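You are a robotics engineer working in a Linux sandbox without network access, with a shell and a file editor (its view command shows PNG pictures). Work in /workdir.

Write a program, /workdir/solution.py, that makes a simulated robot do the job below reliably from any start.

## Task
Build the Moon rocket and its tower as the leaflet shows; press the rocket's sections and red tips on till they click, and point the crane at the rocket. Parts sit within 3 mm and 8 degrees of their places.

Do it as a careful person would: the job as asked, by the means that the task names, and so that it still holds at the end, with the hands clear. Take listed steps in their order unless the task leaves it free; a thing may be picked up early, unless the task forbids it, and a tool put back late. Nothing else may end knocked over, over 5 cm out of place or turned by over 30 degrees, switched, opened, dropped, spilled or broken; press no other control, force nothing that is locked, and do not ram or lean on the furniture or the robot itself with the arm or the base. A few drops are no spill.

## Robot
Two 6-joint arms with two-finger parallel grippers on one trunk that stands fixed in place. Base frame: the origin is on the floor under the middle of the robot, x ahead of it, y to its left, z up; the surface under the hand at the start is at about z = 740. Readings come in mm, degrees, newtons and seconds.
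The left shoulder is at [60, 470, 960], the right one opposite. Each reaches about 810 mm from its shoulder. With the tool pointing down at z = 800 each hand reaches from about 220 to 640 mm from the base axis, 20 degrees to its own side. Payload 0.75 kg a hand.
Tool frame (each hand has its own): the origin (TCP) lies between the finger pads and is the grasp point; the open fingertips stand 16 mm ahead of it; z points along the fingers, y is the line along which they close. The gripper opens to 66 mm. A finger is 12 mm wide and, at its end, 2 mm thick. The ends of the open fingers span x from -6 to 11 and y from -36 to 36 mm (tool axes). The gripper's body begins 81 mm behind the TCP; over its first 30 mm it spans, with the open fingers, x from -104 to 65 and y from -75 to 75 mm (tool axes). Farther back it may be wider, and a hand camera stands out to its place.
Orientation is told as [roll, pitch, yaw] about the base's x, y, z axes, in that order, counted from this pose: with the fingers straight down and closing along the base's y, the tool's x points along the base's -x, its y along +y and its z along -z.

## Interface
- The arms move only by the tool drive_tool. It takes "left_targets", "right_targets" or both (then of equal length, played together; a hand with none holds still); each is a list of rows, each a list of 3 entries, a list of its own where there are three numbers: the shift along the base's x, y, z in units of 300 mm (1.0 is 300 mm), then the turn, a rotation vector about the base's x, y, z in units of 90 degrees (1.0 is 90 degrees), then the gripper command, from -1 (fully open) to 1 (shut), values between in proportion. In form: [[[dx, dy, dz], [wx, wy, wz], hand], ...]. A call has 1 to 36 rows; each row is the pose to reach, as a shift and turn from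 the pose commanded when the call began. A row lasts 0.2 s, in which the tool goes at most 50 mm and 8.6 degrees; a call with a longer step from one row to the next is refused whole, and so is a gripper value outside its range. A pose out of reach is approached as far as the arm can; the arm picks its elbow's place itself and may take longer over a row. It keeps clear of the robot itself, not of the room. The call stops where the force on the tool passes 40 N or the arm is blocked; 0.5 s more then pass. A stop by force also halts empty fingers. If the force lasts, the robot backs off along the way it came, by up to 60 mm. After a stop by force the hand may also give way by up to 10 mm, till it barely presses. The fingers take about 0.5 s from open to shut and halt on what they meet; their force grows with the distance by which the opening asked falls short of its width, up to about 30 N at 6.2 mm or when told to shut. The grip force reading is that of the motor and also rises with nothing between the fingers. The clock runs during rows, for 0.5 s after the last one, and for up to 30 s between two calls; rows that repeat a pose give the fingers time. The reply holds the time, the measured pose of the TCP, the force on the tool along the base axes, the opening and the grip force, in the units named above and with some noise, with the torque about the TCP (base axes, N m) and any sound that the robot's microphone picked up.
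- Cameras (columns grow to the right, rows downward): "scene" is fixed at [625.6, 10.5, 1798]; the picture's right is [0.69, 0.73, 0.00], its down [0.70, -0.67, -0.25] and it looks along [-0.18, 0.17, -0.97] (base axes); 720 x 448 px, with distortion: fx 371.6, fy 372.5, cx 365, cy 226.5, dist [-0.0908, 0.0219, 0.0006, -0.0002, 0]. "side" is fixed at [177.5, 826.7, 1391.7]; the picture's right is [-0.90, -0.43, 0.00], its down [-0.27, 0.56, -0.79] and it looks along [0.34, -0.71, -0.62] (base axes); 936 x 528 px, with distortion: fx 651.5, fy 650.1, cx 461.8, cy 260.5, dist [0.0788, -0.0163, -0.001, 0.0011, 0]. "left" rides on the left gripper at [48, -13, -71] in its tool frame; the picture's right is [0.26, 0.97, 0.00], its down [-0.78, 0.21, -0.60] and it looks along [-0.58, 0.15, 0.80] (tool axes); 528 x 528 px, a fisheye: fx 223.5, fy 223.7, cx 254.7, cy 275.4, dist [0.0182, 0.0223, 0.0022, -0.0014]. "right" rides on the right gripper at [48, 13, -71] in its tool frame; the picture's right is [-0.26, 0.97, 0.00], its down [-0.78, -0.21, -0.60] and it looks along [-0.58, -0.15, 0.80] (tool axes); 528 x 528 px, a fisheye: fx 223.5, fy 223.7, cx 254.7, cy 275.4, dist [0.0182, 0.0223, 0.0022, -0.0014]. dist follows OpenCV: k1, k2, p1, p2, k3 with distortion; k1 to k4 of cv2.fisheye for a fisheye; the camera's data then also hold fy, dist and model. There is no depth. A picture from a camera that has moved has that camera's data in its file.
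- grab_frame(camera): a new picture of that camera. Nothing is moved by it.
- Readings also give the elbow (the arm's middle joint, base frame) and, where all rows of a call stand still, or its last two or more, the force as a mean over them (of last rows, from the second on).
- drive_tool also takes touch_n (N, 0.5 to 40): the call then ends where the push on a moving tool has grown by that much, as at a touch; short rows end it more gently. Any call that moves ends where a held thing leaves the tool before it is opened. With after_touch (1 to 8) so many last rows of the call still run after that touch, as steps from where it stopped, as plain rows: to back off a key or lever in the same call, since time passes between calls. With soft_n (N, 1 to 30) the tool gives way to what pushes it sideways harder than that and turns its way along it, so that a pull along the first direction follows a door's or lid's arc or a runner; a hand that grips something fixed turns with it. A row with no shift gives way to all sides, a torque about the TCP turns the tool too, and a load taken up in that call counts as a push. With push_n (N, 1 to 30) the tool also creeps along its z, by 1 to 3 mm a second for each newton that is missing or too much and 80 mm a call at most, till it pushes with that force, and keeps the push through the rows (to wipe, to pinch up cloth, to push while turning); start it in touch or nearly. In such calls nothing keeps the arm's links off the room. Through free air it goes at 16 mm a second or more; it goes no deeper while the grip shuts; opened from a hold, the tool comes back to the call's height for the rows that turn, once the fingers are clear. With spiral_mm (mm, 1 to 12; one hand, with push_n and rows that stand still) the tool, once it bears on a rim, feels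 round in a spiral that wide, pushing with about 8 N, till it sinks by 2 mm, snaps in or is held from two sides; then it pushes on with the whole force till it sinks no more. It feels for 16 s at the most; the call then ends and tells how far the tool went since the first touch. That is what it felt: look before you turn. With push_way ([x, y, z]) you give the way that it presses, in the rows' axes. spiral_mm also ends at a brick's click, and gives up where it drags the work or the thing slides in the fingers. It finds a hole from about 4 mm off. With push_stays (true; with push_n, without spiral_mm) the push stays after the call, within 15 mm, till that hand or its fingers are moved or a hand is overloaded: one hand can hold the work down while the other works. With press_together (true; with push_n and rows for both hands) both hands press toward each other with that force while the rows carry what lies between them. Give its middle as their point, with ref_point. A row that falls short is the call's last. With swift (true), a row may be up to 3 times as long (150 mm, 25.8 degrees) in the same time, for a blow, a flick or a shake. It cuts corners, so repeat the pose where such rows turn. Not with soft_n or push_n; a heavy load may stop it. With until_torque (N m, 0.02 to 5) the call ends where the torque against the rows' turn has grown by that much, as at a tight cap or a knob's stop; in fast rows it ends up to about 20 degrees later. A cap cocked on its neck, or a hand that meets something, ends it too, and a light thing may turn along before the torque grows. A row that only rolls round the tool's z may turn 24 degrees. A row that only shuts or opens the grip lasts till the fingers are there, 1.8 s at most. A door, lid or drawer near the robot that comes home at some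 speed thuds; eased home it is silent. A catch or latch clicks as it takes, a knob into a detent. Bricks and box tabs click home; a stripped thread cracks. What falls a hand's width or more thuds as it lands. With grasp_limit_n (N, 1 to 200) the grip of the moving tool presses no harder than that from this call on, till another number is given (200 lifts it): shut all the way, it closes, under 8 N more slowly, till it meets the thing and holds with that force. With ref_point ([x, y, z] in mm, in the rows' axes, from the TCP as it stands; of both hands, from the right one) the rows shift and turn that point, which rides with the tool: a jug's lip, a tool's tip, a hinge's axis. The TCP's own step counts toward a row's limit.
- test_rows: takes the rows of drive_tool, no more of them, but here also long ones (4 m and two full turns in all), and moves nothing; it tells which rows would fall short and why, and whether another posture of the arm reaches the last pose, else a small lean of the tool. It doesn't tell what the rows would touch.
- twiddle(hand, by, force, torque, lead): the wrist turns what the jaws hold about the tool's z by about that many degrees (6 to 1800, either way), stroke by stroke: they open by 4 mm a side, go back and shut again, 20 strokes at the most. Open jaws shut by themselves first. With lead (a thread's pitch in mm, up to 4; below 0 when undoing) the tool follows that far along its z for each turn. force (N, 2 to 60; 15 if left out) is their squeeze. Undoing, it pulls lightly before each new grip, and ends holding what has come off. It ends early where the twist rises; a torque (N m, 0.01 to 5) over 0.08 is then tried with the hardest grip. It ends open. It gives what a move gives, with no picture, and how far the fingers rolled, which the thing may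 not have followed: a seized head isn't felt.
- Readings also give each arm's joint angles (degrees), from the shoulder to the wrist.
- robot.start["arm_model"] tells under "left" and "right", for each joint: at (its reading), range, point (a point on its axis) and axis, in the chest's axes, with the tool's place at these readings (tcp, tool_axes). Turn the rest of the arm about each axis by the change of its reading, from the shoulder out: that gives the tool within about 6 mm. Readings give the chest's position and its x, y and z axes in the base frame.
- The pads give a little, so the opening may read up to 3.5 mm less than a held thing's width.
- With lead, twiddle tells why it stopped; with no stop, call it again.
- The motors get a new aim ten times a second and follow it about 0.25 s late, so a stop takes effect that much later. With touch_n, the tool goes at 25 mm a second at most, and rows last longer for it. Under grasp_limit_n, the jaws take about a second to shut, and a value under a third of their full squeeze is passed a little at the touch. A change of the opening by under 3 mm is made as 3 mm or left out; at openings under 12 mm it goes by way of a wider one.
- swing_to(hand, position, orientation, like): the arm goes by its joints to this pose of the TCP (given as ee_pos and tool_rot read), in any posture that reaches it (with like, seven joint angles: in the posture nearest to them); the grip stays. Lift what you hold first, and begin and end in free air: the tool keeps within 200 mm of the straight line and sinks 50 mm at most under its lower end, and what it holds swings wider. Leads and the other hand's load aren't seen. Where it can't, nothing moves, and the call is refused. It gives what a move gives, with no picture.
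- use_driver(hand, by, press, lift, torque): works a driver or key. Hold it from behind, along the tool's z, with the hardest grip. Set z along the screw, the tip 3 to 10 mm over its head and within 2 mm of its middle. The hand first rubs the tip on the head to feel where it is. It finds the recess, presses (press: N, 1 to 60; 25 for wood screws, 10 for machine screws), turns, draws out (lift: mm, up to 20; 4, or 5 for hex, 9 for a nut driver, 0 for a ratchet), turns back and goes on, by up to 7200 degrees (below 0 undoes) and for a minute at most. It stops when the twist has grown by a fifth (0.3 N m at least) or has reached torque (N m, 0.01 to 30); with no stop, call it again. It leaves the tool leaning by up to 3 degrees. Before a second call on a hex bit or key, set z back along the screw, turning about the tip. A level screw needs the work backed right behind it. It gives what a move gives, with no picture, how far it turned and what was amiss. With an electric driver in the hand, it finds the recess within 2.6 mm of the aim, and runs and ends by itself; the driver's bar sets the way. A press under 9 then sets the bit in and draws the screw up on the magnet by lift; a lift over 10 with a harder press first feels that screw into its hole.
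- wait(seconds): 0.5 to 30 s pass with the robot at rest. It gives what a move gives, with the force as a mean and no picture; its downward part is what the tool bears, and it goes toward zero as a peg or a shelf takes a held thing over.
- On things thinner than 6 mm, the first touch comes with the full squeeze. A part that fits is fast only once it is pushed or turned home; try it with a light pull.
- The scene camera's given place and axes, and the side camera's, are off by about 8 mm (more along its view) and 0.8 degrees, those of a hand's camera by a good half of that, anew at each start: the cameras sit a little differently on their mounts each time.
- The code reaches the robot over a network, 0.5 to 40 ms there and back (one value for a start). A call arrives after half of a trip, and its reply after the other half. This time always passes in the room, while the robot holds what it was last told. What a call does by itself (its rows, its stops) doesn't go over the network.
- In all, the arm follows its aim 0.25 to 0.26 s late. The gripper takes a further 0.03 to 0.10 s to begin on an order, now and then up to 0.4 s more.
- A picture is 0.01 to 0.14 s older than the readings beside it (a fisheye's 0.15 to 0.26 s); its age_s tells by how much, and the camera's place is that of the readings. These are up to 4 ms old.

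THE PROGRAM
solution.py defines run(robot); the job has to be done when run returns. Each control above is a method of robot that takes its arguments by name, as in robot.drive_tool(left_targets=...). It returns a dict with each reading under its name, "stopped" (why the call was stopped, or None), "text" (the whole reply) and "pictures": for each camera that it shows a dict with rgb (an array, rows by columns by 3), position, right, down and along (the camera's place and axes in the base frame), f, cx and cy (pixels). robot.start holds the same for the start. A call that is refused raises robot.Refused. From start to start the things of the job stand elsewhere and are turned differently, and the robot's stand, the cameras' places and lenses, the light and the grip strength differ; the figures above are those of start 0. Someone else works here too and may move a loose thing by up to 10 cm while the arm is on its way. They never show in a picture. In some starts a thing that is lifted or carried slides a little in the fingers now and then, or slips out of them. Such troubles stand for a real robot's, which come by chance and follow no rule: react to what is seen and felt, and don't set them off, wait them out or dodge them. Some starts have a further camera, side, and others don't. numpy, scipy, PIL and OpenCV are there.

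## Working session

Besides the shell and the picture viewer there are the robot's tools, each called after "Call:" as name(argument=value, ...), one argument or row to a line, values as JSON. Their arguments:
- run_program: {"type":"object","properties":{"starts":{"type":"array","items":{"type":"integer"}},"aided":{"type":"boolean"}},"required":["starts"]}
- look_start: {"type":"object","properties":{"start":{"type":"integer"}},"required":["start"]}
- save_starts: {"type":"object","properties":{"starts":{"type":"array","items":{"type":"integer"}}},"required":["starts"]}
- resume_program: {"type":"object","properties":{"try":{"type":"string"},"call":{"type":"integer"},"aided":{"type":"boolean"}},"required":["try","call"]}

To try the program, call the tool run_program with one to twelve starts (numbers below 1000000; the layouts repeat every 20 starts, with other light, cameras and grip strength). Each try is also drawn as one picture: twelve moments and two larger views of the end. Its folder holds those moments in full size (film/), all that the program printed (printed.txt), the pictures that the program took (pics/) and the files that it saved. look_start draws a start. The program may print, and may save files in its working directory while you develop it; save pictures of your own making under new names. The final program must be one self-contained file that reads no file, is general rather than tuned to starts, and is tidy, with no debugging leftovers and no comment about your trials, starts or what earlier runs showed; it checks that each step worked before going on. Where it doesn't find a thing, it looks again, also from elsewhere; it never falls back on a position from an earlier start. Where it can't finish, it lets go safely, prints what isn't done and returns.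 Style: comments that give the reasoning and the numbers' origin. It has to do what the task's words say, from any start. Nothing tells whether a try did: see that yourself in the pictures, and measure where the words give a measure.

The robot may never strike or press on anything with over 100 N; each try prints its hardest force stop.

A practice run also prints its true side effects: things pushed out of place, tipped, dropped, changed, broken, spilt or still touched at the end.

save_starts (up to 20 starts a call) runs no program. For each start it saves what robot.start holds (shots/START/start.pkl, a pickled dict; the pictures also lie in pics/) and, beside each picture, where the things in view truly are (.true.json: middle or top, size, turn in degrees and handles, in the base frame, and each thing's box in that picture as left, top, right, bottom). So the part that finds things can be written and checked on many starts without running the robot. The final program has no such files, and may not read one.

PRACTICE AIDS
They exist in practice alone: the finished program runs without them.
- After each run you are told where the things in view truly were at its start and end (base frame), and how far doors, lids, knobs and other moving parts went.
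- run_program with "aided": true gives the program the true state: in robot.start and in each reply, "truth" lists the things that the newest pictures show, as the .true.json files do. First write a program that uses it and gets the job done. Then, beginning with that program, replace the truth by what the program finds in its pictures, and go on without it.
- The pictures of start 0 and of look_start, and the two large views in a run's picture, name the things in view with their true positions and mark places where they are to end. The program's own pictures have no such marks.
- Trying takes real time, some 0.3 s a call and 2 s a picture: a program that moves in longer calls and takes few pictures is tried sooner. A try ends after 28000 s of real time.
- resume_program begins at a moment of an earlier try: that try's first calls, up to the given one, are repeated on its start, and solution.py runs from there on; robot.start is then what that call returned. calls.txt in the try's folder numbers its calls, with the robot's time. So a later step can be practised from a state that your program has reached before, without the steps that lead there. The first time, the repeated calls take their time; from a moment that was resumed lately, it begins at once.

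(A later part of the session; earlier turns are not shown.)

```bash
cd /workdir; ls; wc -l src/*.py ex/*.py
```

```text
D.pkl
ba.py
build.py
cal.pkl
cam.py
ex
exlib.py
lib.py
mont.py
off.py
old
pics
plot.py
runs
shapes_d.py
shots
solution.py
src
start0
t.py
tplan.py
truth.py
v
  119 src/a_geom.py
  180 src/b_solids.py
   92 src/c_models.py
  220 src/d_vision.py
  162 src/e_arm.py
  115 src/f_rig.py
  256 src/g_plan.py
   31 src/i_steps.py
  225 src/k_build.py
   36 ex/aided.py
   27 ex/aim.py
   88 ex/common.py
   59 ex/dbg.py
   25 ex/fric.py
   12 ex/fric2.py
   44 ex/ins.py
   18 ex/servo.py
   31 ex/show.py
   35 ex/stiff.py
 1775 total
```

```bash
cd /workdir; cat src/a_geom.py src/b_solids.py src/c_models.py
```

```text
import itertools

import cv2
import numpy as np
from scipy.ndimage import gaussian_filter1d
from scipy.optimize import least_squares
from scipy.spatial import ConvexHull
from scipy.spatial.transform import Rotation


# ------------------------------------------------------------------ poses
# A pose is a 4 x 4 matrix; lengths are in mm, angles in degrees unless noted.

def pose(place=(0, 0, 0), axes=None):
    T = np.eye(4)
    T[:3, 3] = place
    if axes is not None:
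        T[:3, :3] = axes
    return T


def shift(x=0.0, y=0.0, z=0.0):
    return pose((x, y, z))


def rotation(vector):
    """The matrix of a rotation vector in radians."""
    return cv2.Rodrigues(np.asarray(vector, float))[0]


def rotation_vector(matrix):
    return Rotation.from_matrix(matrix).as_rotvec()


def turn(axis, angle):
    return pose(axes=rotation(np.eye(3)["xyz".index(axis)] * np.radians(angle)))


def upright(x, y, z, yaw=0.0):
    return shift(x, y, z) @ turn("z", yaw)


def inverse(T):
    return pose(-T[:3, :3].T @ T[:3, 3], T[:3, :3].T)


def apply(T, points):
    return np.asarray(points, float) @ T[:3, :3].T + T[:3, 3]


def nudge(T, step):
    """Shifts a pose by step[:3] and turns it about its origin by step[3:] (radians, outer axes)."""
    return pose(T[:3, 3] + step[:3], rotation(step[3:]) @ T[:3, :3])


def gap(T, U):
    """The step that nudges T onto U."""
    return np.r_[U[:3, 3] - T[:3, 3], rotation_vector(U[:3, :3] @ T[:3, :3].T)]


def norm(v):
    return np.linalg.norm(v, axis=-1)


def unit(v):
    return v / (norm(v)[..., None] + 1e-12)


def bearing(v):
    return np.degrees(np.arctan2(v[1], v[0]))


def yaw_of(T):
    return bearing(T[:2, 0])


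def lean_of(T):
    return np.degrees(np.arccos(np.clip(T[2, 2], -1, 1)))


def wrap(angle, period=360.0):
    return (angle + period / 2) % period - period / 2


def spread(x=0.0, y=0.0, z=0.0, roll=0.0, pitch=0.0, yaw=0.0):
    """Standard deviations (mm, degrees) as a matrix whose columns are the free steps of a pose."""
    sigma = np.r_[x, y, z, np.radians([roll, pitch, yaw])]
    return np.diag(sigma)[:, sigma > 0]


def spread_about(pivot, T, *sigmas):
    """The spread of a pose T that may shift along and turn about the axes of another pose."""
    steps = np.kron(np.eye(2), pivot[:3, :3]) @ spread(*sigmas)
    steps[:3] += np.cross(steps[3:].T, T[:3, 3] - pivot[:3, 3]).T
    return steps


class Frame:
    """Something with a pose T, which may ride on a parent."""

    def __init__(self, T, parent=None):
        self.parent = parent
        self.T = T

    @property
    def T(self):
        return self.local if self.parent is None else self.parent.T @ self.local

    @T.setter
    def T(self, T):
        self.local = T if self.parent is None else inverse(self.parent.T) @ T

    def attach(self, parent):
        T = self.T
        self.parent = parent
        self.T = T

    def rides(self, other):
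        return self is other or (self.parent is not None and self.parent.rides(other))
# ------------------------------------------------------------------ solids
# Things are modelled as convex solids. Rays cast at them tell which edges a
# camera sees and what colours lie on both sides of each edge.

# Rough colours (RGB), and how far a picture may differ from them: bare metal
# mirrors its surroundings, and past the table anything may be behind an edge.
PAINTS = {
    "wood": (220, 180, 130, 1.3), "green": (95, 150, 110, 1), "blue": (80, 110, 165, 1),
    "grey": (150, 152, 155, 1), "slate": (92, 92, 95, 1), "white": (225, 222, 212, 1),
    "black": (45, 45, 45, 1.5), "red": (190, 45, 35, 1), "orange": (215, 95, 35, 1),
    "yellow": (220, 185, 60, 1), "steel": (190, 190, 192, 1.5), "mirror": (120, 120, 115, 3),
    "hand": (30, 27, 22, 1.5), "slot": (60, 65, 60, 2), "lattice": (110, 45, 40, 2),
    "unknown": (170, 160, 145, 3),
}
PAINT = {name: index for index, name in enumerate(PAINTS)}
PAINT_LOG = np.log([paint[:3] for paint in PAINTS.values()])
PAINT_SLACK = np.array([paint[3] for paint in PAINTS.values()], float)
STEP, DARK_LINE, YELLOW_LINE = range(3)


def segment(a, b, spacing=1.5):
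    """Points along a straight edge, with their tangents."""
    a, b = np.asarray(a, float), np.asarray(b, float)
    count = max(1, int(round(norm(b - a) / spacing)))
    along = (np.arange(count)[:, None] + 0.5) / count
    return a + along * (b - a), np.tile(unit(b - a), (count, 1))


def circle(x, y, z, radius, spacing=1.5):
    count = max(12, 4 * int(round(radius * np.pi / 2 / spacing)))
    angle = (np.arange(count) + 0.5) * 2 * np.pi / count
    cos, sin = np.cos(angle), np.sin(angle)
    return np.c_[x + radius * cos, y + radius * sin, z + 0 * cos], np.c_[-sin, cos, 0 * cos]


class Cone:
    """An upright cylinder or cone frustum."""

    def __init__(self, z0, z1, r0, r1, paint, top=None, x=0.0, y=0.0):
        self.z0, self.z1, self.r0, self.r1 = z0, z1, r0, r1
        self.slope = (r1 - r0) / (z1 - z0)
        self.axis = np.array([x, y, 0.0])
        self.paint, self.top = PAINT[paint], PAINT[top or paint]
        self.creases = [circle(x, y, z0, r0), circle(x, y, z1, r1)]
        self.corners = np.vstack([points for points, _ in self.creases])

    def edges(self, eye):
        x, y, z = eye - self.axis
        cos = (self.r0 + self.slope * (z - self.z0)) / (np.hypot(x, y) + 1e-9)
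        if abs(cos) >= 1:
            return self.creases
        angles = np.arctan2(y, x) + np.array([-1, 1]) * np.arccos(cos)
        return self.creases + [
            segment(self.axis + (self.r0 * c, self.r0 * s, self.z0), self.axis + (self.r1 * c, self.r1 * s, self.z1))
            for c, s in zip(np.cos(angles), np.sin(angles))]

    def hit(self, eye, rays):
        """Distance (inf for a miss), surface normal and paint where each ray enters."""
        eye = eye - self.axis
        dz = np.where(abs(rays[:, 2]) < 1e-9, 1e-9, rays[:, 2])
        ends = np.sort(np.c_[(self.z0 - eye[2]) / dz, (self.z1 - eye[2]) / dz])
        radius, growth = self.r0 + self.slope * (eye[2] - self.z0), self.slope * dz
        a = rays[:, 0] ** 2 + rays[:, 1] ** 2 - growth ** 2 + 1e-12
        b = rays[:, :2] @ eye[:2] - radius * growth
        square = b * b - a * (eye[:2] @ eye[:2] - radius ** 2)
        root = np.sqrt(np.maximum(square, 0))
        # A ray steeper than the wall (a < 0) crosses it only once.
        enter = np.where((a > 0) | (growth > 0), (-b - root) / a, -np.inf)
        leave = np.where((a > 0) | (growth < 0), (-b + root) / a, np.inf)
        flat = ends[:, 0] > enter
        depth = np.maximum(enter, ends[:, 0])
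        normal = np.c_[unit(eye[:2] + depth[:, None] * rays[:, :2]), np.full(len(rays), -self.slope)]
        normal = np.where(flat[:, None], np.outer(-np.sign(dz), (0, 0, 1)), unit(normal))
        met = (square > 0) & (depth > 0) & (depth < np.minimum(leave, ends[:, 1]))
        return np.where(met, depth, np.inf), normal, np.where(flat, self.top, self.paint)

    def distance(self, points):
        """A lower bound of the distance from the solid; negative inside."""
        z = points[:, 2]
        wall = norm(points[:, :2] - self.axis[:2]) - self.r0 - self.slope * (np.clip(z, self.z0, self.z1) - self.z0)
        return np.maximum(wall / np.hypot(1, self.slope), np.maximum(self.z0 - z, z - self.z1))


class Hull:
    """The convex hull of some corners."""

    def __init__(self, corners, paint, top=None):
        self.corners = np.array(corners, float)
        hull = ConvexHull(self.corners)
        self.planes = hull.equations[np.unique(hull.equations.round(5), axis=0, return_index=True)[1]]
        self.paints = np.where(self.planes[:, 2] > 0.7, PAINT[top or paint], PAINT[paint])
        creases = {tuple(sorted(np.delete(face, k)))
                   for i, face in enumerate(hull.simplices) for k, j in enumerate(hull.neighbors[i])
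                   if hull.equations[i, :3] @ hull.equations[j, :3] < 0.999}
        self.creases = [segment(*self.corners[list(pair)]) for pair in sorted(creases)]

    def edges(self, eye):
        return self.creases

    def hit(self, eye, rays):
        height = self.planes[:, :3] @ eye + self.planes[:, 3]
        rate = rays @ self.planes[:, :3].T + 1e-12
        cross = -height / rate
        enter = np.where(rate < 0, cross, -np.inf)
        face, depth = enter.argmax(1), enter.max(1)
        met = (depth > 0) & (depth < np.where(rate > 0, cross, np.inf).min(1))
        return np.where(met, depth, np.inf), self.planes[face, :3], self.paints[face]

    def distance(self, points):
        return (points @ self.planes[:, :3].T + self.planes[:, 3]).max(1)


def box(x0, x1, y0, y1, z0, z1, paint, top=None, yaw=0.0):
    return Hull(apply(turn("z", yaw), list(itertools.product((x0, x1), (y0, y1), (z0, z1)))), paint, top)


def lathe(*rings):
    """Cones through rings (z, radius, paint of the wall below this ring[, paint of its top])."""
    return [Cone(low[0], high[0], low[1], high[1], *high[2:])
            for low, high in zip(rings, rings[1:]) if high[0] > low[0]]


class Shape:
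    """Solids, and painted lines on them as (points, tangents, kind).

    Of a rounded shape only the outline counts, since its own creases show no sharp edges."""

    def __init__(self, solids, lines=(), rounded=False):
        self.solids, self.lines, self.rounded = solids, list(lines), rounded
        corners = np.vstack([solid.corners for solid in solids])
        self.low, self.high = corners.min(0), corners.max(0)
        self.middle = (self.low + self.high) / 2
        self.radius, self.radius_xy = norm(corners - self.middle).max(), norm(corners[:, :2]).max()

    def distance(self, points):
        return np.min([solid.distance(points) for solid in self.solids], axis=0)

    def skin(self, spacing):
        """Points that cover the surface, about spacing apart."""
        found = []
        for solid in self.solids:
            ranges = zip(solid.corners.min(0), solid.corners.max(0))
            grid = np.array(list(itertools.product(*(np.linspace(a, b, 2 + int((b - a) / spacing)) for a, b in ranges))))
            depth = solid.distance(grid)
            found.append(grid[(depth < 0.01) & (depth > -0.7 * spacing)])
            found += [points[::int(spacing / 1.5)] for points, _ in solid.creases]
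        found = np.vstack(found)
        return found[np.unique(np.round(found * 1.5 / spacing), axis=0, return_index=True)[1]]


class Body(Frame):
    """A shape at a pose."""

    def __init__(self, name, shape, T, parent=None):
        super().__init__(T, parent)
        self.name, self.shape = name, shape

    def distance(self, points):
        return self.shape.distance(apply(inverse(self.T), points))


def cast(bodies, eye, rays):
    """For each ray the first thing met: distance, body index (-1: the table or beyond), normal, paint."""
    table = np.where(rays[:, 2] < -1e-3, (TABLE_Z - eye[2]) / np.minimum(rays[:, 2], -1e-3), 1e4)
    depth, index = table + 2, np.full(len(rays), -1)
    normal = np.tile((0.0, 0.0, 1.0), (len(rays), 1))
    paint = np.where(table < 450, PAINT["wood"], PAINT["unknown"])
    for i, body in enumerate(bodies):
        T = body.T
        local_eye, axes, middle = apply(inverse(T), eye), T[:3, :3], apply(T, body.shape.middle) - eye
        near = np.flatnonzero(middle @ middle - np.maximum(rays @ middle, 0) ** 2 < body.shape.radius ** 2)
        local_rays = rays[near] @ axes
        for solid in body.shape.solids if len(near) else ():
            d, n, p = solid.hit(local_eye, local_rays)
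            first = d < depth[near]
            at = near[first]
            depth[at], index[at], normal[at], paint[at] = d[first], i, n[first] @ axes.T, p[first]
    return depth, index, normal, paint


# ------------------------------------------------------------------ the kit
# Dimensions are measured from pictures of the kit. A part's origin is the middle of its foot.

TABLE_Z, TRAY_FLOOR, PAD_TOP = 740.0, 4.0, 24.0
ROCKET_X, TOWER_X, BOOSTER_OFFSET = 40.0, -75.0, 44.5  # along the pad's length
FIN_RADIUS = 41.2  # from the rocket's axis to the middle of a fin whose rail is in its slot


def round_peg(z0, z1, radius, bevel=0.8):
    return lathe((z0, radius), (z1 - bevel, radius, "white"), (z1, radius - bevel, "white"))


def square_peg(z0, z1, half, paint, place=np.eye(4)):
    rings = (half, z0), (half, z1 - 1), (half - 1, z1)
    return Hull(apply(place, [(a * r, b * r, z) for a in (-1, 1) for b in (-1, 1) for r, z in rings]), paint)


def pad_shape():
    z = PAD_TOP
    solids = [box(-114, 114, -74.3, 74.3, 2, z, "slate", "grey"), Cone(z, z + 0.02, 36.7, 36.7, "slate", x=ROCKET_X),
              Hull(apply(upright(ROCKET_X, 0, z, 45), box(-9.1, 9.1, -9.1, 9.1, 0, 9.9, "white").corners), "white"),
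              box(TOWER_X - 7, TOWER_X + 7, -7, 7, z, z + 11.9, "white")]
    solids += [Cone(z, z + 11.9, 5.9, 5.9, "white", x=ROCKET_X + side * BOOSTER_OFFSET) for side in (-1, 1)]
    lines = [(*circle(ROCKET_X, 0, z, 65.8), YELLOW_LINE)]
    lines += [(*segment((k * 230 / 12, -71, z), (k * 230 / 12, 71, z), 4), DARK_LINE) for k in range(-5, 6)]
    lines += [(*segment((-111, k * 150 / 8, z), (111, k * 150 / 8, z), 4), DARK_LINE) for k in range(-3, 4)]
    return Shape(solids, lines)


def tray_shape(paint):
    solids = [box(-137, 137, -107, 107, 0.6, TRAY_FLOOR, paint)]
    for yaw, (out, along) in zip((0, 90, 180, 270), ((141, 111), (111, 141)) * 2):
        rim = (out - 2, 0.5), (out, 8.8), (out - 3.5, 8.8), (out - 5, 0.5)
        solids.append(Hull(apply(turn("z", yaw), [(x, side * (along - 11), z) for x, z in rim for side in (-1, 1)]), paint))
    return Shape(solids, rounded=True)


def tail_shape():
    """The four T-slots are drawn as dark inlays."""
    solids = lathe((0, 30.1), (32.2, 30.1, "mirror"), (34.2, 28.1, "mirror", "white")) + round_peg(34.2, 43.1, 12.1)
    neck = [(x, y, z) for y in (-2.33, 2.33) for x, z in ((18.4, 0), (30.12, 0), (30.12, 32.2), (28.1, 34.22), (18.4, 34.22))]
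    for yaw in (0, 90, 180, 270):
        solids += [box(13.8, 18.4, -4.3, 4.3, 33, 34.22, "slot", yaw=yaw), Hull(apply(turn("z", yaw), neck), "slot")]
    return Shape(solids)


def fin_shape():
    plate = [(x, y, z) for y in (-1.9, 1.9) for x, z in ((-23.1, 0), (27.1, 0), (27.1, 16.9), (5.2, 33.2), (-23.1, 33.2))]
    return Shape([Hull(plate, "red"), box(-27.1, -23.1, -3.9, 3.9, 0, 33.2, "red")])


def tower_shape():
    return Shape([box(-13.2, 13.2, -13.2, 13.2, z0, z1, paint)
                  for z0, z1, paint in ((0, 14, "red"), (14, 97.3, "lattice"), (97.3, 100.2, "red"))]
                 + [square_peg(100.2, 112, 6.9, "red")])


def crane_shape():
    return Shape([box(-13, 13, -13, 13, 0, 29.8, "yellow"), box(-29.9, -13, -8.8, 8.8, 14.4, 28.5, "grey"),
                  box(13, 79.3, -4.2, 4.2, 20.4, 29, "yellow")])


def finger_shapes(side):
    """The blade and the knuckle of a finger, from its inner face at the tip; side is the sign of its y."""
    def blade(z):
        back = 16 - z
        return [(x, side * y, z) for x in (7.4 + 0.198 * back, -2.4 - 0.354 * back)
                for y in (0.25 + 0.095 * back, 2.2 + 0.428 * back)]

    knuckle = [(x, side * y, z) for y in (5.5, 31)
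               for x, z in ((19, -37), (29, -43), (31, -53), (26, -63), (22, -85), (-26, -85), (-30, -54), (10, -54))]
    return Shape([Hull(blade(16) + blade(-55), "hand")], rounded=True), Shape([Hull(knuckle, "hand")])


SHAPES = {
    "tail": tail_shape(),
    "fin": fin_shape(),
    "first": Shape(lathe((0, 25.1), (75.7, 25.1, "white"), (80.4, 25.1, "mirror", "white")) + round_peg(80.4, 89.3, 11.9)),
    "booster": Shape(lathe((0, 13), (12.6, 13, "mirror"), (99.1, 13, "white")) + round_peg(99.1, 106.9, 7),
                     [(*circle(0, 0, z, 13), DARK_LINE) for z in (35.6, 59.7, 83.8)]),
    "tip": Shape(lathe((0, 13), *((z, r, "red") for z, r in ((7, 13), (13, 12.5), (19, 11.1), (24.5, 9.1), (28.5, 6.7),
                                                              (32, 4), (34.5, 1)))), rounded=True),
    "ring": Shape(lathe((0, 25.1), (16.2, 25.1, "black", "slate")) + round_peg(16.2, 25.2, 12.1)),
    "second": Shape(lathe((0, 25.1), (8.6, 25.1, "white"), (13.2, 25.1, "orange"), (44.4, 25.1, "white"), (56.6, 17.6, "white"))
                    + round_peg(56.6, 65.4, 9)),
    "third": Shape(lathe((0, 17.5), (7, 17.5, "black"), (28.1, 17.5, "white"), (39.6, 12.6, "white")) + round_peg(39.6, 47.4, 7),
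                   [(*circle(0, 0, 25.9, 17.5), DARK_LINE)]),
    "capsule": Shape(lathe((0, 12.5), (17.6, 12.5, "mirror"), (27.3, 7.4, "mirror", "steel")) + round_peg(27.3, 33.9, 3.7, 0.5)),
    "escape": Shape(lathe((0, 7.4), (11.2, 7.4, "orange")) + lathe((11.2, 5.8), (23.9, 5.8, "white"), (32.5, 1.2, "orange"))),
    "tower": tower_shape(),
    "crane": crane_shape(),
}
```

```bash
cd /workdir; cat src/d_vision.py src/e_arm.py
```

```text
# ------------------------------------------------------------------ pictures

class Picture(Frame):
    """A picture with its lens. T is the camera's pose (right, down, along), as read at first."""

    def __init__(self, data):
        self.data = data
        self.rgb = np.asarray(data["rgb"], np.float32)
        u, _, v = np.linalg.svd(np.c_[data["right"], data["down"], data["along"]])
        self.read = pose(data["position"], u @ v)
        super().__init__(self.read)
        self.focal = float(data["f"])
        self.fisheye = data.get("model") == "fisheye"

    def project(self, points, T=None):
        T = self.T if T is None else T
        x, y, z = np.moveaxis((points - T[:3, 3]) @ T[:3, :3], -1, 0)
        k = self.data.get("dist", np.zeros(5))
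        if self.fisheye:
            r = np.hypot(x, y) + 1e-9
            angle = np.minimum(np.arctan2(r, z), 1.5)
            a2 = angle * angle
            scale = angle * (1 + a2 * (k[0] + a2 * (k[1] + a2 * (k[2] + a2 * k[3])))) / r
            x, y = x * scale, y * scale
        else:
            x, y = x / np.maximum(z, 1), y / np.maximum(z, 1)
            r2 = np.minimum(x * x + y * y, 2)
            scale = 1 + r2 * (k[0] + r2 * (k[1] + r2 * k[4]))
            x, y = (x * scale + 2 * k[2] * x * y + k[3] * (r2 + 2 * x * x),
                    y * scale + 2 * k[3] * x * y + k[2] * (r2 + 2 * y * y))
        return np.stack([self.focal * x + self.data["cx"], self.data.get("fy", self.focal) * y + self.data["cy"]], -1)

    def shows(self, pixels, margin=6):
        rows, columns = self.rgb.shape[:2]
        inside = np.all((pixels > margin) & (pixels < (columns - margin, rows - margin)), axis=-1)
        if self.fisheye:  # the lens's image circle is as wide as the picture
            inside &= norm(pixels - (self.data["cx"], self.data["cy"])) < columns / 2 - margin
        return inside

    def sample(self, pixels, image=None):
        """Colours at pixels given as an array of rows x columns x 2."""
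        image = self.rgb if image is None else image
        return cv2.remap(image, pixels.astype(np.float32), None, cv2.INTER_LINEAR, borderMode=cv2.BORDER_REPLICATE)


class Edges:
    """The edges of some bodies that a picture should show, one sample every few pixels."""

    FIELDS = "owner group kind local tangent contrast slack weight".split()

    def __init__(self, picture, bodies, wanted, spacing=3.0):
        self.picture, self.bodies = picture, bodies
        eye = picture.T[:3, 3]
        runs = []
        for body in wanted:
            local_eye = apply(inverse(body.T), eye)
            lines = [(*edge, STEP) for solid in body.shape.solids for edge in solid.edges(local_eye)]
            runs += [(bodies.index(body), *line) for line in lines + body.shape.lines]
        sizes = [len(run[1]) for run in runs]
        self.owner, self.kind = (np.repeat([run[k] for run in runs], sizes) for k in (0, 3))
        self.local, self.tangent = (np.vstack([run[k] for run in runs]) for k in (1, 2))
        self.group = np.repeat(np.arange(len(runs)), sizes)
        self.contrast, self.slack, self.weight = np.zeros((sum(sizes), 3)), np.ones(sum(sizes)), np.ones(sum(sizes))
        self.place()
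        strides = np.r_[0, np.minimum(norm(np.diff(self.pixels, axis=0)), spacing)]
        self.keep(picture.shows(self.pixels) & (np.diff(np.cumsum(strides) // spacing, prepend=-1) > 0))
        self.judge()

    def keep(self, mask):
        for field in self.FIELDS:
            setattr(self, field, getattr(self, field)[mask])
        self.place()

    def place(self):
        """Projects the samples. 'across' is how far (px) an edge moves for each mm that it is shifted."""
        poses = np.array([body.T for body in self.bodies])[self.owner]
        self.points = np.einsum("nij,nj->ni", poses[:, :3, :3], self.local) + poses[:, :3, 3]
        tangent = np.einsum("nij,nj->ni", poses[:, :3, :3], self.tangent)
        self.sight = self.points - self.picture.T[:3, 3]
        self.side = unit(np.cross(self.sight, tangent))
        self.pixels, ahead, beside = self.picture.project(self.points + 0.1 * np.stack([0 * tangent, tangent, self.side]))
        self.along = unit(ahead - self.pixels)
        self.normal = self.along[:, ::-1] * (-1, 1)
        rate = 10 * ((beside - self.pixels) * self.normal).sum(1)
        self.normal *= np.sign(rate)[:, None]
        self.across = self.side * abs(rate)[:, None]

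    def judge(self):
        """Casts rays 0.3 and 2.2 px to both sides: drops hidden samples, and distrusts crowded ones."""
        offsets = np.array([-2.2, -0.3, 0.3, 2.2])[:, None, None] / self.picture.focal
        rays = unit(unit(self.sight) + offsets * self.side).reshape(-1, 3)
        found = cast(self.bodies, self.picture.T[:3, 3], rays)
        far_a, a, b, far_b = zip(*(np.split(field, 4) for field in found))
        distance = norm(self.sight)
        own = [(hit[1] == self.owner) & (abs(hit[0] - distance) < 2 + 0.03 * distance) for hit in (a, b)]
        free = np.minimum(a[0], b[0]) > 0.97 * distance - 2
        # Light comes from above, so tops are brighter than walls.
        shade = [PAINT_LOG[hit[3]] + np.log(0.65 + 0.35 * np.maximum(hit[2][:, 2:], 0)) for hit in (a, b)]
        self.contrast = shade[1] - shade[0]
        self.slack = np.maximum(PAINT_SLACK[a[3]], PAINT_SLACK[b[3]])
        rounded = np.array([body.shape.rounded for body in self.bodies] + [False])

        def alike(p, q):
            smooth = ((p[2] * q[2]).sum(1) > 0.85) & (abs(p[0] - q[0]) < 0.08 * p[0])
            return (p[1] == q[1]) & (p[3] == q[3]) & (smooth | rounded[p[1]])

        self.weight = np.where(alike(a, far_a) & alike(b, far_b), 1.0, 0.15)
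        self.keep((own[0] | own[1]) & free & (alike(a, b) == (self.kind != STEP)))

    def search(self, reach):
        """Finds what could be each edge within reach (px): offsets and likelihoods, samples x candidates."""
        offsets = np.arange(-2 * int(reach) - 10, 2 * int(reach) + 11) / 2
        line = self.pixels[:, None] + offsets[:, None] * self.normal[:, None]
        colour = np.mean([self.picture.sample(line + k * self.along[:, None]) for k in (-1, 0, 1)], axis=0)
        level = gaussian_filter1d(colour.mean(2), 4, axis=1) + 25
        response = norm(gaussian_filter1d(colour, 1.4, axis=1, order=1)) / level / 0.035
        for kind, channel, width, faint in ((DARK_LINE, (0.33, 0.33, 0.33), 2.2, 0.0012),
                                            (YELLOW_LINE, (-0.5, -0.5, 1), 3.6, 0.0015)):
            rows = self.kind == kind
            ridge = gaussian_filter1d(colour[rows] @ channel, width, axis=1, order=2, truncate=6)
            response[rows] = np.maximum(ridge, 0) / level[rows] / faint
        before, here, after = response[:, 7:-9], response[:, 8:-8], response[:, 9:-7]
        peak = (here > before) & (here >= after)
        likely = np.where(peak, here ** 2 / (here ** 2 + 1), 0)
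        # The change of colour across a true edge is about what the two paints give.
        logs = np.log(colour + 6)
        miss = logs[:, 12:-4] - logs[:, 4:-12] - self.contrast[:, None]
        bright, expected = miss.mean(2), self.contrast.mean(1)
        hue = norm(self.contrast - expected[:, None])
        cost = (bright / (0.3 * self.slack + 0.45 * abs(expected))[:, None]) ** 2 \
            + (norm(miss - bright[..., None]) / (0.12 * self.slack + 0.45 * hue)[:, None]) ** 2
        likely *= np.where(self.kind[:, None] == STEP, 0.08 + 0.92 * np.exp(-cost / 2), 1)
        where = offsets[8:-8] + 0.25 * (after - before) / np.maximum(2 * here - before - after, 1e-9) * peak
        best = np.argsort(-likely, axis=1)[:, :2 + int(reach) // 3]
        return np.take_along_axis(where, best, 1), np.take_along_axis(likely, best, 1)


def agreement(found, moved, blur):
    """Shares of the candidates, and each sample's support, once the model's edges have moved so far (px)."""
    where, likely = found
    share = likely * np.exp(-0.5 * ((where - moved[..., None]) / blur) ** 2)
    return share, share.sum(-1)


def settle(found, rates, weight, prior, start, blurs):
    """Least squares with soft matches, from coarse to fine. Returns the steps, their information, a score."""
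    x = start
    for blur in blurs:
        share, support = agreement(found, rates @ x, blur)
        aim = (share * found[0]).sum(1) / (support + 1e-9)
        w = weight * support / (support + 0.15) * min(1, 1.2 / blur)
        information = rates.T @ (rates * w[:, None]) + np.eye(len(x))
        x = np.linalg.solve(information, rates.T @ (w * aim) - prior)
    support = agreement(found, rates @ x, blurs[-1])[1]
    return x, information, (weight * np.log1p(support / 0.15)).sum() * 0.5 - 0.5 * ((x + prior) ** 2).sum()


class Fit:
    """Moves things until the edges of the wanted bodies lie on the picture's.

    free maps each thing that may move (a body, a hand, the camera) to the spread of its pose;
    what rides on it moves along. The spreads in linked share their columns, which come first."""

    def __init__(self, picture, bodies, wanted, free, linked=None, reach=(6, 3), guesses=0):
        self.picture = picture
        linked = linked or {}
        ends = np.cumsum([max([0] + [sigma.shape[1] for sigma in linked.values()])]
                         + [sigma.shape[1] for sigma in free.values()])
        self.free = {thing: np.zeros((6, ends[-1])) for thing in [*linked, *free]}
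        for thing, sigma in linked.items():
            self.free[thing][:, :ends[0]] = sigma
        for (thing, sigma), first, last in zip(free.items(), ends, ends[1:]):
            self.free[thing][:, first:last] = sigma
        self.before = {thing: thing.local for thing in self.free}
        self.x, self.information, self.score = np.zeros(ends[-1]), np.eye(ends[-1]), 0.0
        for number, pixels in enumerate(reach):
            self.edges = edges = Edges(picture, bodies, wanted, spacing=3.0 if pixels < 8 else 5.0)
            self.support = np.zeros(len(edges.owner))
            if len(edges.owner) == 0:
                break
            found, rates = edges.search(pixels), self.rates()
            # Each sample scatters by 0.3 px; all along one edge may share a bias of 0.15 px.
            weight = edges.weight / (0.3 ** 2 + 0.15 ** 2 * np.bincount(edges.group, edges.weight)[edges.group])
            starts, widest = [0 * self.x], pixels / 2
            if guesses and number == 0:
                widest = max(1.5, pixels / 6)
                trials = np.random.default_rng(0).normal(size=(guesses, len(self.x)))
                trials *= np.linspace(0, 1.3, guesses)[:, None]
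                some = slice(None, None, 1 + len(weight) // 250)
                support = agreement((found[0][some], found[1][some]), trials @ rates[some].T, widest)[1]
                starts += list(trials[np.argsort(-np.log1p(support / 0.15) @ weight[some])[:6]])
            blurs = np.r_[np.geomspace(widest, 0.7, 6 + int(pixels) // 2), 0.7, 0.7]
            step, self.information, self.score = max(
                (settle(found, rates, weight, self.x, start, blurs) for start in starts), key=lambda result: result[2])
            self.support = agreement(found, rates @ step, 0.7)[1]
            self.x = self.x + step
            for thing, sigma in self.free.items():
                thing.T = nudge(thing.T, sigma @ step)

    def rates(self):
        """How far (px) each sample moves for a unit step of each column."""
        edges = self.edges
        rates = np.zeros((len(edges.owner), len(self.x)))
        for thing, sigma in self.free.items():
            sign = np.array([body.rides(thing) - self.picture.rides(thing) for body in edges.bodies])[edges.owner]
            rates += np.c_[edges.across, np.cross(edges.points - thing.T[:3, 3], edges.across)] @ sigma * sign[:, None]
        return rates

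    def undo(self):
        for thing, local in self.before.items():
            thing.local = local

    def covariance(self, thing):
        return self.free[thing] @ np.linalg.solve(self.information, self.free[thing].T)

    def seen(self, *bodies):
        """The share of these bodies' expected edges that the picture bears out, and their number."""
        own = np.array([body in bodies for body in self.edges.bodies])[self.edges.owner]
        count = self.edges.weight[own].sum()
        return (self.edges.weight[own] @ (self.support[own] > 0.15) / count if count else 0.0), count
# ------------------------------------------------------------------ the arm's chain

OPEN = 66.0
TOOL_DOWN = pose(axes=np.diag([-1.0, 1.0, -1.0]))


def tool_pose(place, angles):
    """A pose from the position and the roll, pitch and yaw of the readings."""
    return pose(place, Rotation.from_euler("xyz", angles, degrees=True).as_matrix()) @ TOOL_DOWN


class Chain:
    """One arm's kinematics, with its lengths and ranges from robot.start["arm_model"].

    The six angles (radians) are the heading of the arm, the pitch of the upper arm from upright,
    the elbow, the forearm's roll, the wrist's pitch and the tool's roll, the same way round for both arms."""

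    def __init__(self, model, chest):
        joints = [0, 1, 3, 4, 5, 6]  # the third entry of the model is a joint that these arms lack
        points, at = np.array(model["point"]) + chest, np.radians(model["at"])
        self.shoulder = points[1]
        self.upper, self.fore = norm(points[3] - points[1]), norm(points[5] - points[3])
        self.hand = norm(np.array(model["tcp"]) + chest - points[5])
        # The upper arm is cranked: shoulder and elbow aren't in line with its joint's zero.
        self.crank = np.arccos((points[3, 2] - points[1, 2]) / self.upper)
        heading = at[0] * model["axis"][0][2]
        self.crank *= np.sign((points[3] - points[1])[:2] @ (np.cos(heading), np.sin(heading)))
        self.crank -= at[1]
        self.limits = np.radians(model["range"])[joints]

    def frames(self, q):
        """Each joint's point and axis, and the tool's pose."""
        def about(axis, angle):
            return rotation(np.eye(3)[axis] * angle)

        waist = about(2, q[0])
        elbow = self.shoulder + waist @ about(1, q[1] + self.crank) @ (0, 0, self.upper)
        fore = waist @ about(1, q[1] + q[2] - np.pi / 2)
        wrist = elbow + fore[:, 0] * self.fore
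        rolled = fore @ about(0, q[3])
        hand = rolled @ about(1, q[4]) @ about(0, q[5])
        tool = pose(wrist + hand[:, 0] * self.hand, np.c_[-hand[:, 2], hand[:, 1], hand[:, 0]])
        points = np.array([self.shoulder, self.shoulder, elbow, wrist, wrist, wrist])
        axes = np.array([(0, 0, 1), waist[:, 1], waist[:, 1], fore[:, 0], rolled[:, 1], hand[:, 0]])
        return points, axes, tool

    def jacobian(self, q):
        points, axes, tool = self.frames(q)
        return np.c_[np.cross(axes, tool[:3, 3] - points), axes].T

    def wrist(self, T):
        return T[..., :3, 3] - self.hand * T[..., :3, 2] - self.shoulder

    def stretch(self, T):
        """The wrist's distance from the shoulder, as a share of the longest."""
        return norm(self.wrist(T)) / (self.upper + self.fore)

    def angles(self, T):
        """The angles for one or many tool poses. Too far a wrist gives an all but straight arm.

        The elbow is up and the wrist's pitch positive, so no way between two postures crosses a singular one."""
        wrist = self.wrist(T)
        far = np.minimum(norm(wrist), 0.998 * (self.upper + self.fore))
        heading, rise = np.arctan2(wrist[..., 1], wrist[..., 0]), np.arctan2(wrist[..., 2], norm(wrist[..., :2]))
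        upper = rise + np.arccos(np.clip((self.upper ** 2 + far ** 2 - self.fore ** 2) / (2 * self.upper * far), -1, 1))
        fore = rise - np.arccos(np.clip((self.fore ** 2 + far ** 2 - self.upper ** 2) / (2 * self.fore * far), -1, 1))
        along = np.stack([np.cos(heading) * np.cos(fore), np.sin(heading) * np.cos(fore), np.sin(fore)], -1)
        left = np.stack([-np.sin(heading), np.cos(heading), 0 * heading], -1)
        hand = np.stack([along, left, np.cross(along, left)], -2) @ T[..., :3, :3]
        lift = np.pi / 2 - upper - self.crank
        return np.stack([heading, lift, np.pi / 2 - fore - lift, np.arctan2(hand[..., 1, 2], -hand[..., 2, 2]),
                         np.arccos(np.clip(hand[..., 0, 2], -1, 1)), np.arctan2(hand[..., 0, 1], -hand[..., 0, 0])], -1)


class Arm(Frame):
    """An arm with its hand. T is the tool's true pose, as far as the pictures have told it."""

    # What makes the readings wrong: offsets of the six joints, of the shoulder's place and of the
    # tool, and a small remainder that changes with the posture.
    DOUBT = np.r_[np.radians([1.2, 1, 1, 2.5, 2.5, 3.5]), 4, 4, 4, 0.7, 0.7, 0.7, np.radians([0.2, 0.2, 0.2]),
                  0.7, 0.7, 0.7, np.radians([0.15, 0.15, 0.15])]
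    REMAINDER = slice(15, 21)
    # Friction lets a joint trail its command by PLAY, whichever way it last went, and it hangs by SAG.
    PLAY = np.radians([0.28, 0.6, 0.3, 0.08, 0.12, 0.2])
    SAG = np.radians([0, 0.7, 0.5, 0, 0.45, 0])
    # N mm for each radian that a joint is kept from its command, from the force readings in a press.
    STIFFNESS = 1000 * np.array([85, 265, 227, 54, 70, 20])

    def __init__(self, hand, start):
        self.hand, self.side = hand, 1 if hand == "left" else -1
        model, chest = start["arm_model"][hand], np.array(start["chest position"])
        self.chain = Chain(model, chest)
        self.error = np.zeros(len(self.DOUBT))
        super().__init__(np.eye(4))
        tool = pose(np.array(model["tcp"]) + chest, Rotation.from_matrix(np.array(model["tool_axes"]).T).as_matrix())
        self.given_mount = inverse(tool) @ Picture(start["pictures"][hand]).read
        self.mount = self.given_mount
        self.fingers = [Body("finger", shape, np.eye(4), self) for pair in zip(finger_shapes(-1), finger_shapes(1))
                        for shape in pair]
        self.held, self.opening = None, OPEN
        self.read(start)
        self.take_over(self.chain.frames(self.q)[2])

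    def take_over(self, command):
        """Goes on from a command that the robot has set by itself."""
        self.command, self.slack, self.lead = command, np.zeros(6), -self.SAG

    def read(self, reply):
        self.width, self.force = reply[self.hand + "_gripper_width"], np.array(reply[self.hand + "_wrist_force"])
        for finger, side in zip(self.fingers, (-1, 1, -1, 1)):
            finger.local = shift(0, side * self.width / 2, 0)
        self.locate(tool_pose(reply[self.hand + "_ee_pos"], reply[self.hand + "_tool_rot"]))

    def locate(self, reading=None):
        if reading is not None:
            self.q = self.chain.angles(reading)
        self.T = self.tool_at(self.q)

    def tool_at(self, q):
        """The tool's true pose where the joints read q."""
        joints, place, tool, remainder = np.split(self.error, (6, 9, 15))
        return nudge(self.chain.frames(q + joints)[2] @ nudge(np.eye(4), tool), remainder + np.r_[place, 0, 0, 0])

    def angles(self, T):
        """What the joints must read for the tool to be truly at T (one pose or many)."""
        joints, place, tool, remainder = np.split(self.error, (6, 9, 15))
        T = T.copy()
        T[..., :3, 3] -= place + remainder[:3]
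        T[..., :3, :3] = rotation(-remainder[3:]) @ T[..., :3, :3]
        return self.chain.angles(T @ inverse(nudge(np.eye(4), tool))) - joints

    def sensitivity(self):
        """The step of the tool's pose for a unit of each error."""
        return np.c_[self.chain.jacobian(self.q + self.error[:6]), np.eye(6, 3), np.kron(np.eye(2), self.T[:3, :3]),
                     np.eye(6)]

    def line(self, start, goal, stride):
        """Joint angles along a straight way between poses, in steps of at most stride (mm, or sixths of a degree)."""
        step = gap(start, goal)
        count = int(max(norm(step[:3]), 6 * np.degrees(norm(step[3:]))) / stride) + 1
        return list(self.angles(np.array([nudge(start, step * k / count) for k in range(1, count + 1)])))

    def sweep(self, start, goal):
        """Joint angles that turn evenly from one posture to another, in steps well within a row's limit."""
        step = goal - start
        rates = np.array([self.chain.jacobian(start + share * step) @ step for share in (0, 0.25, 0.5, 0.75, 1)])
        count = int(max(norm(rates[:, :3]).max() / 28, np.degrees(max(norm(rates[:, 3:]).max(), abs(step).max())) / 5.5)) + 1
        return [start + step * k / count for k in range(1, count + 1)]

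    def commands(self, path):
        """The poses to command so that the joints read these angles in spite of their friction."""
        poses, before = [], self.q
        for q in path:
            # A joint that is to go a tenth of a degree or more first gets all of its play taken up.
            self.slack = np.clip(self.slack + (q - before) * self.PLAY / np.radians(0.05), -self.PLAY, self.PLAY)
            poses.append(self.chain.frames(q + self.lead + self.slack)[2])
            before = q
        return poses

    def row(self, T):
        step = gap(self.command, T)
        return [list(step[:3] / 300), list(np.degrees(step[3:]) / 90), float(1 - 2 * self.opening / OPEN)]
```

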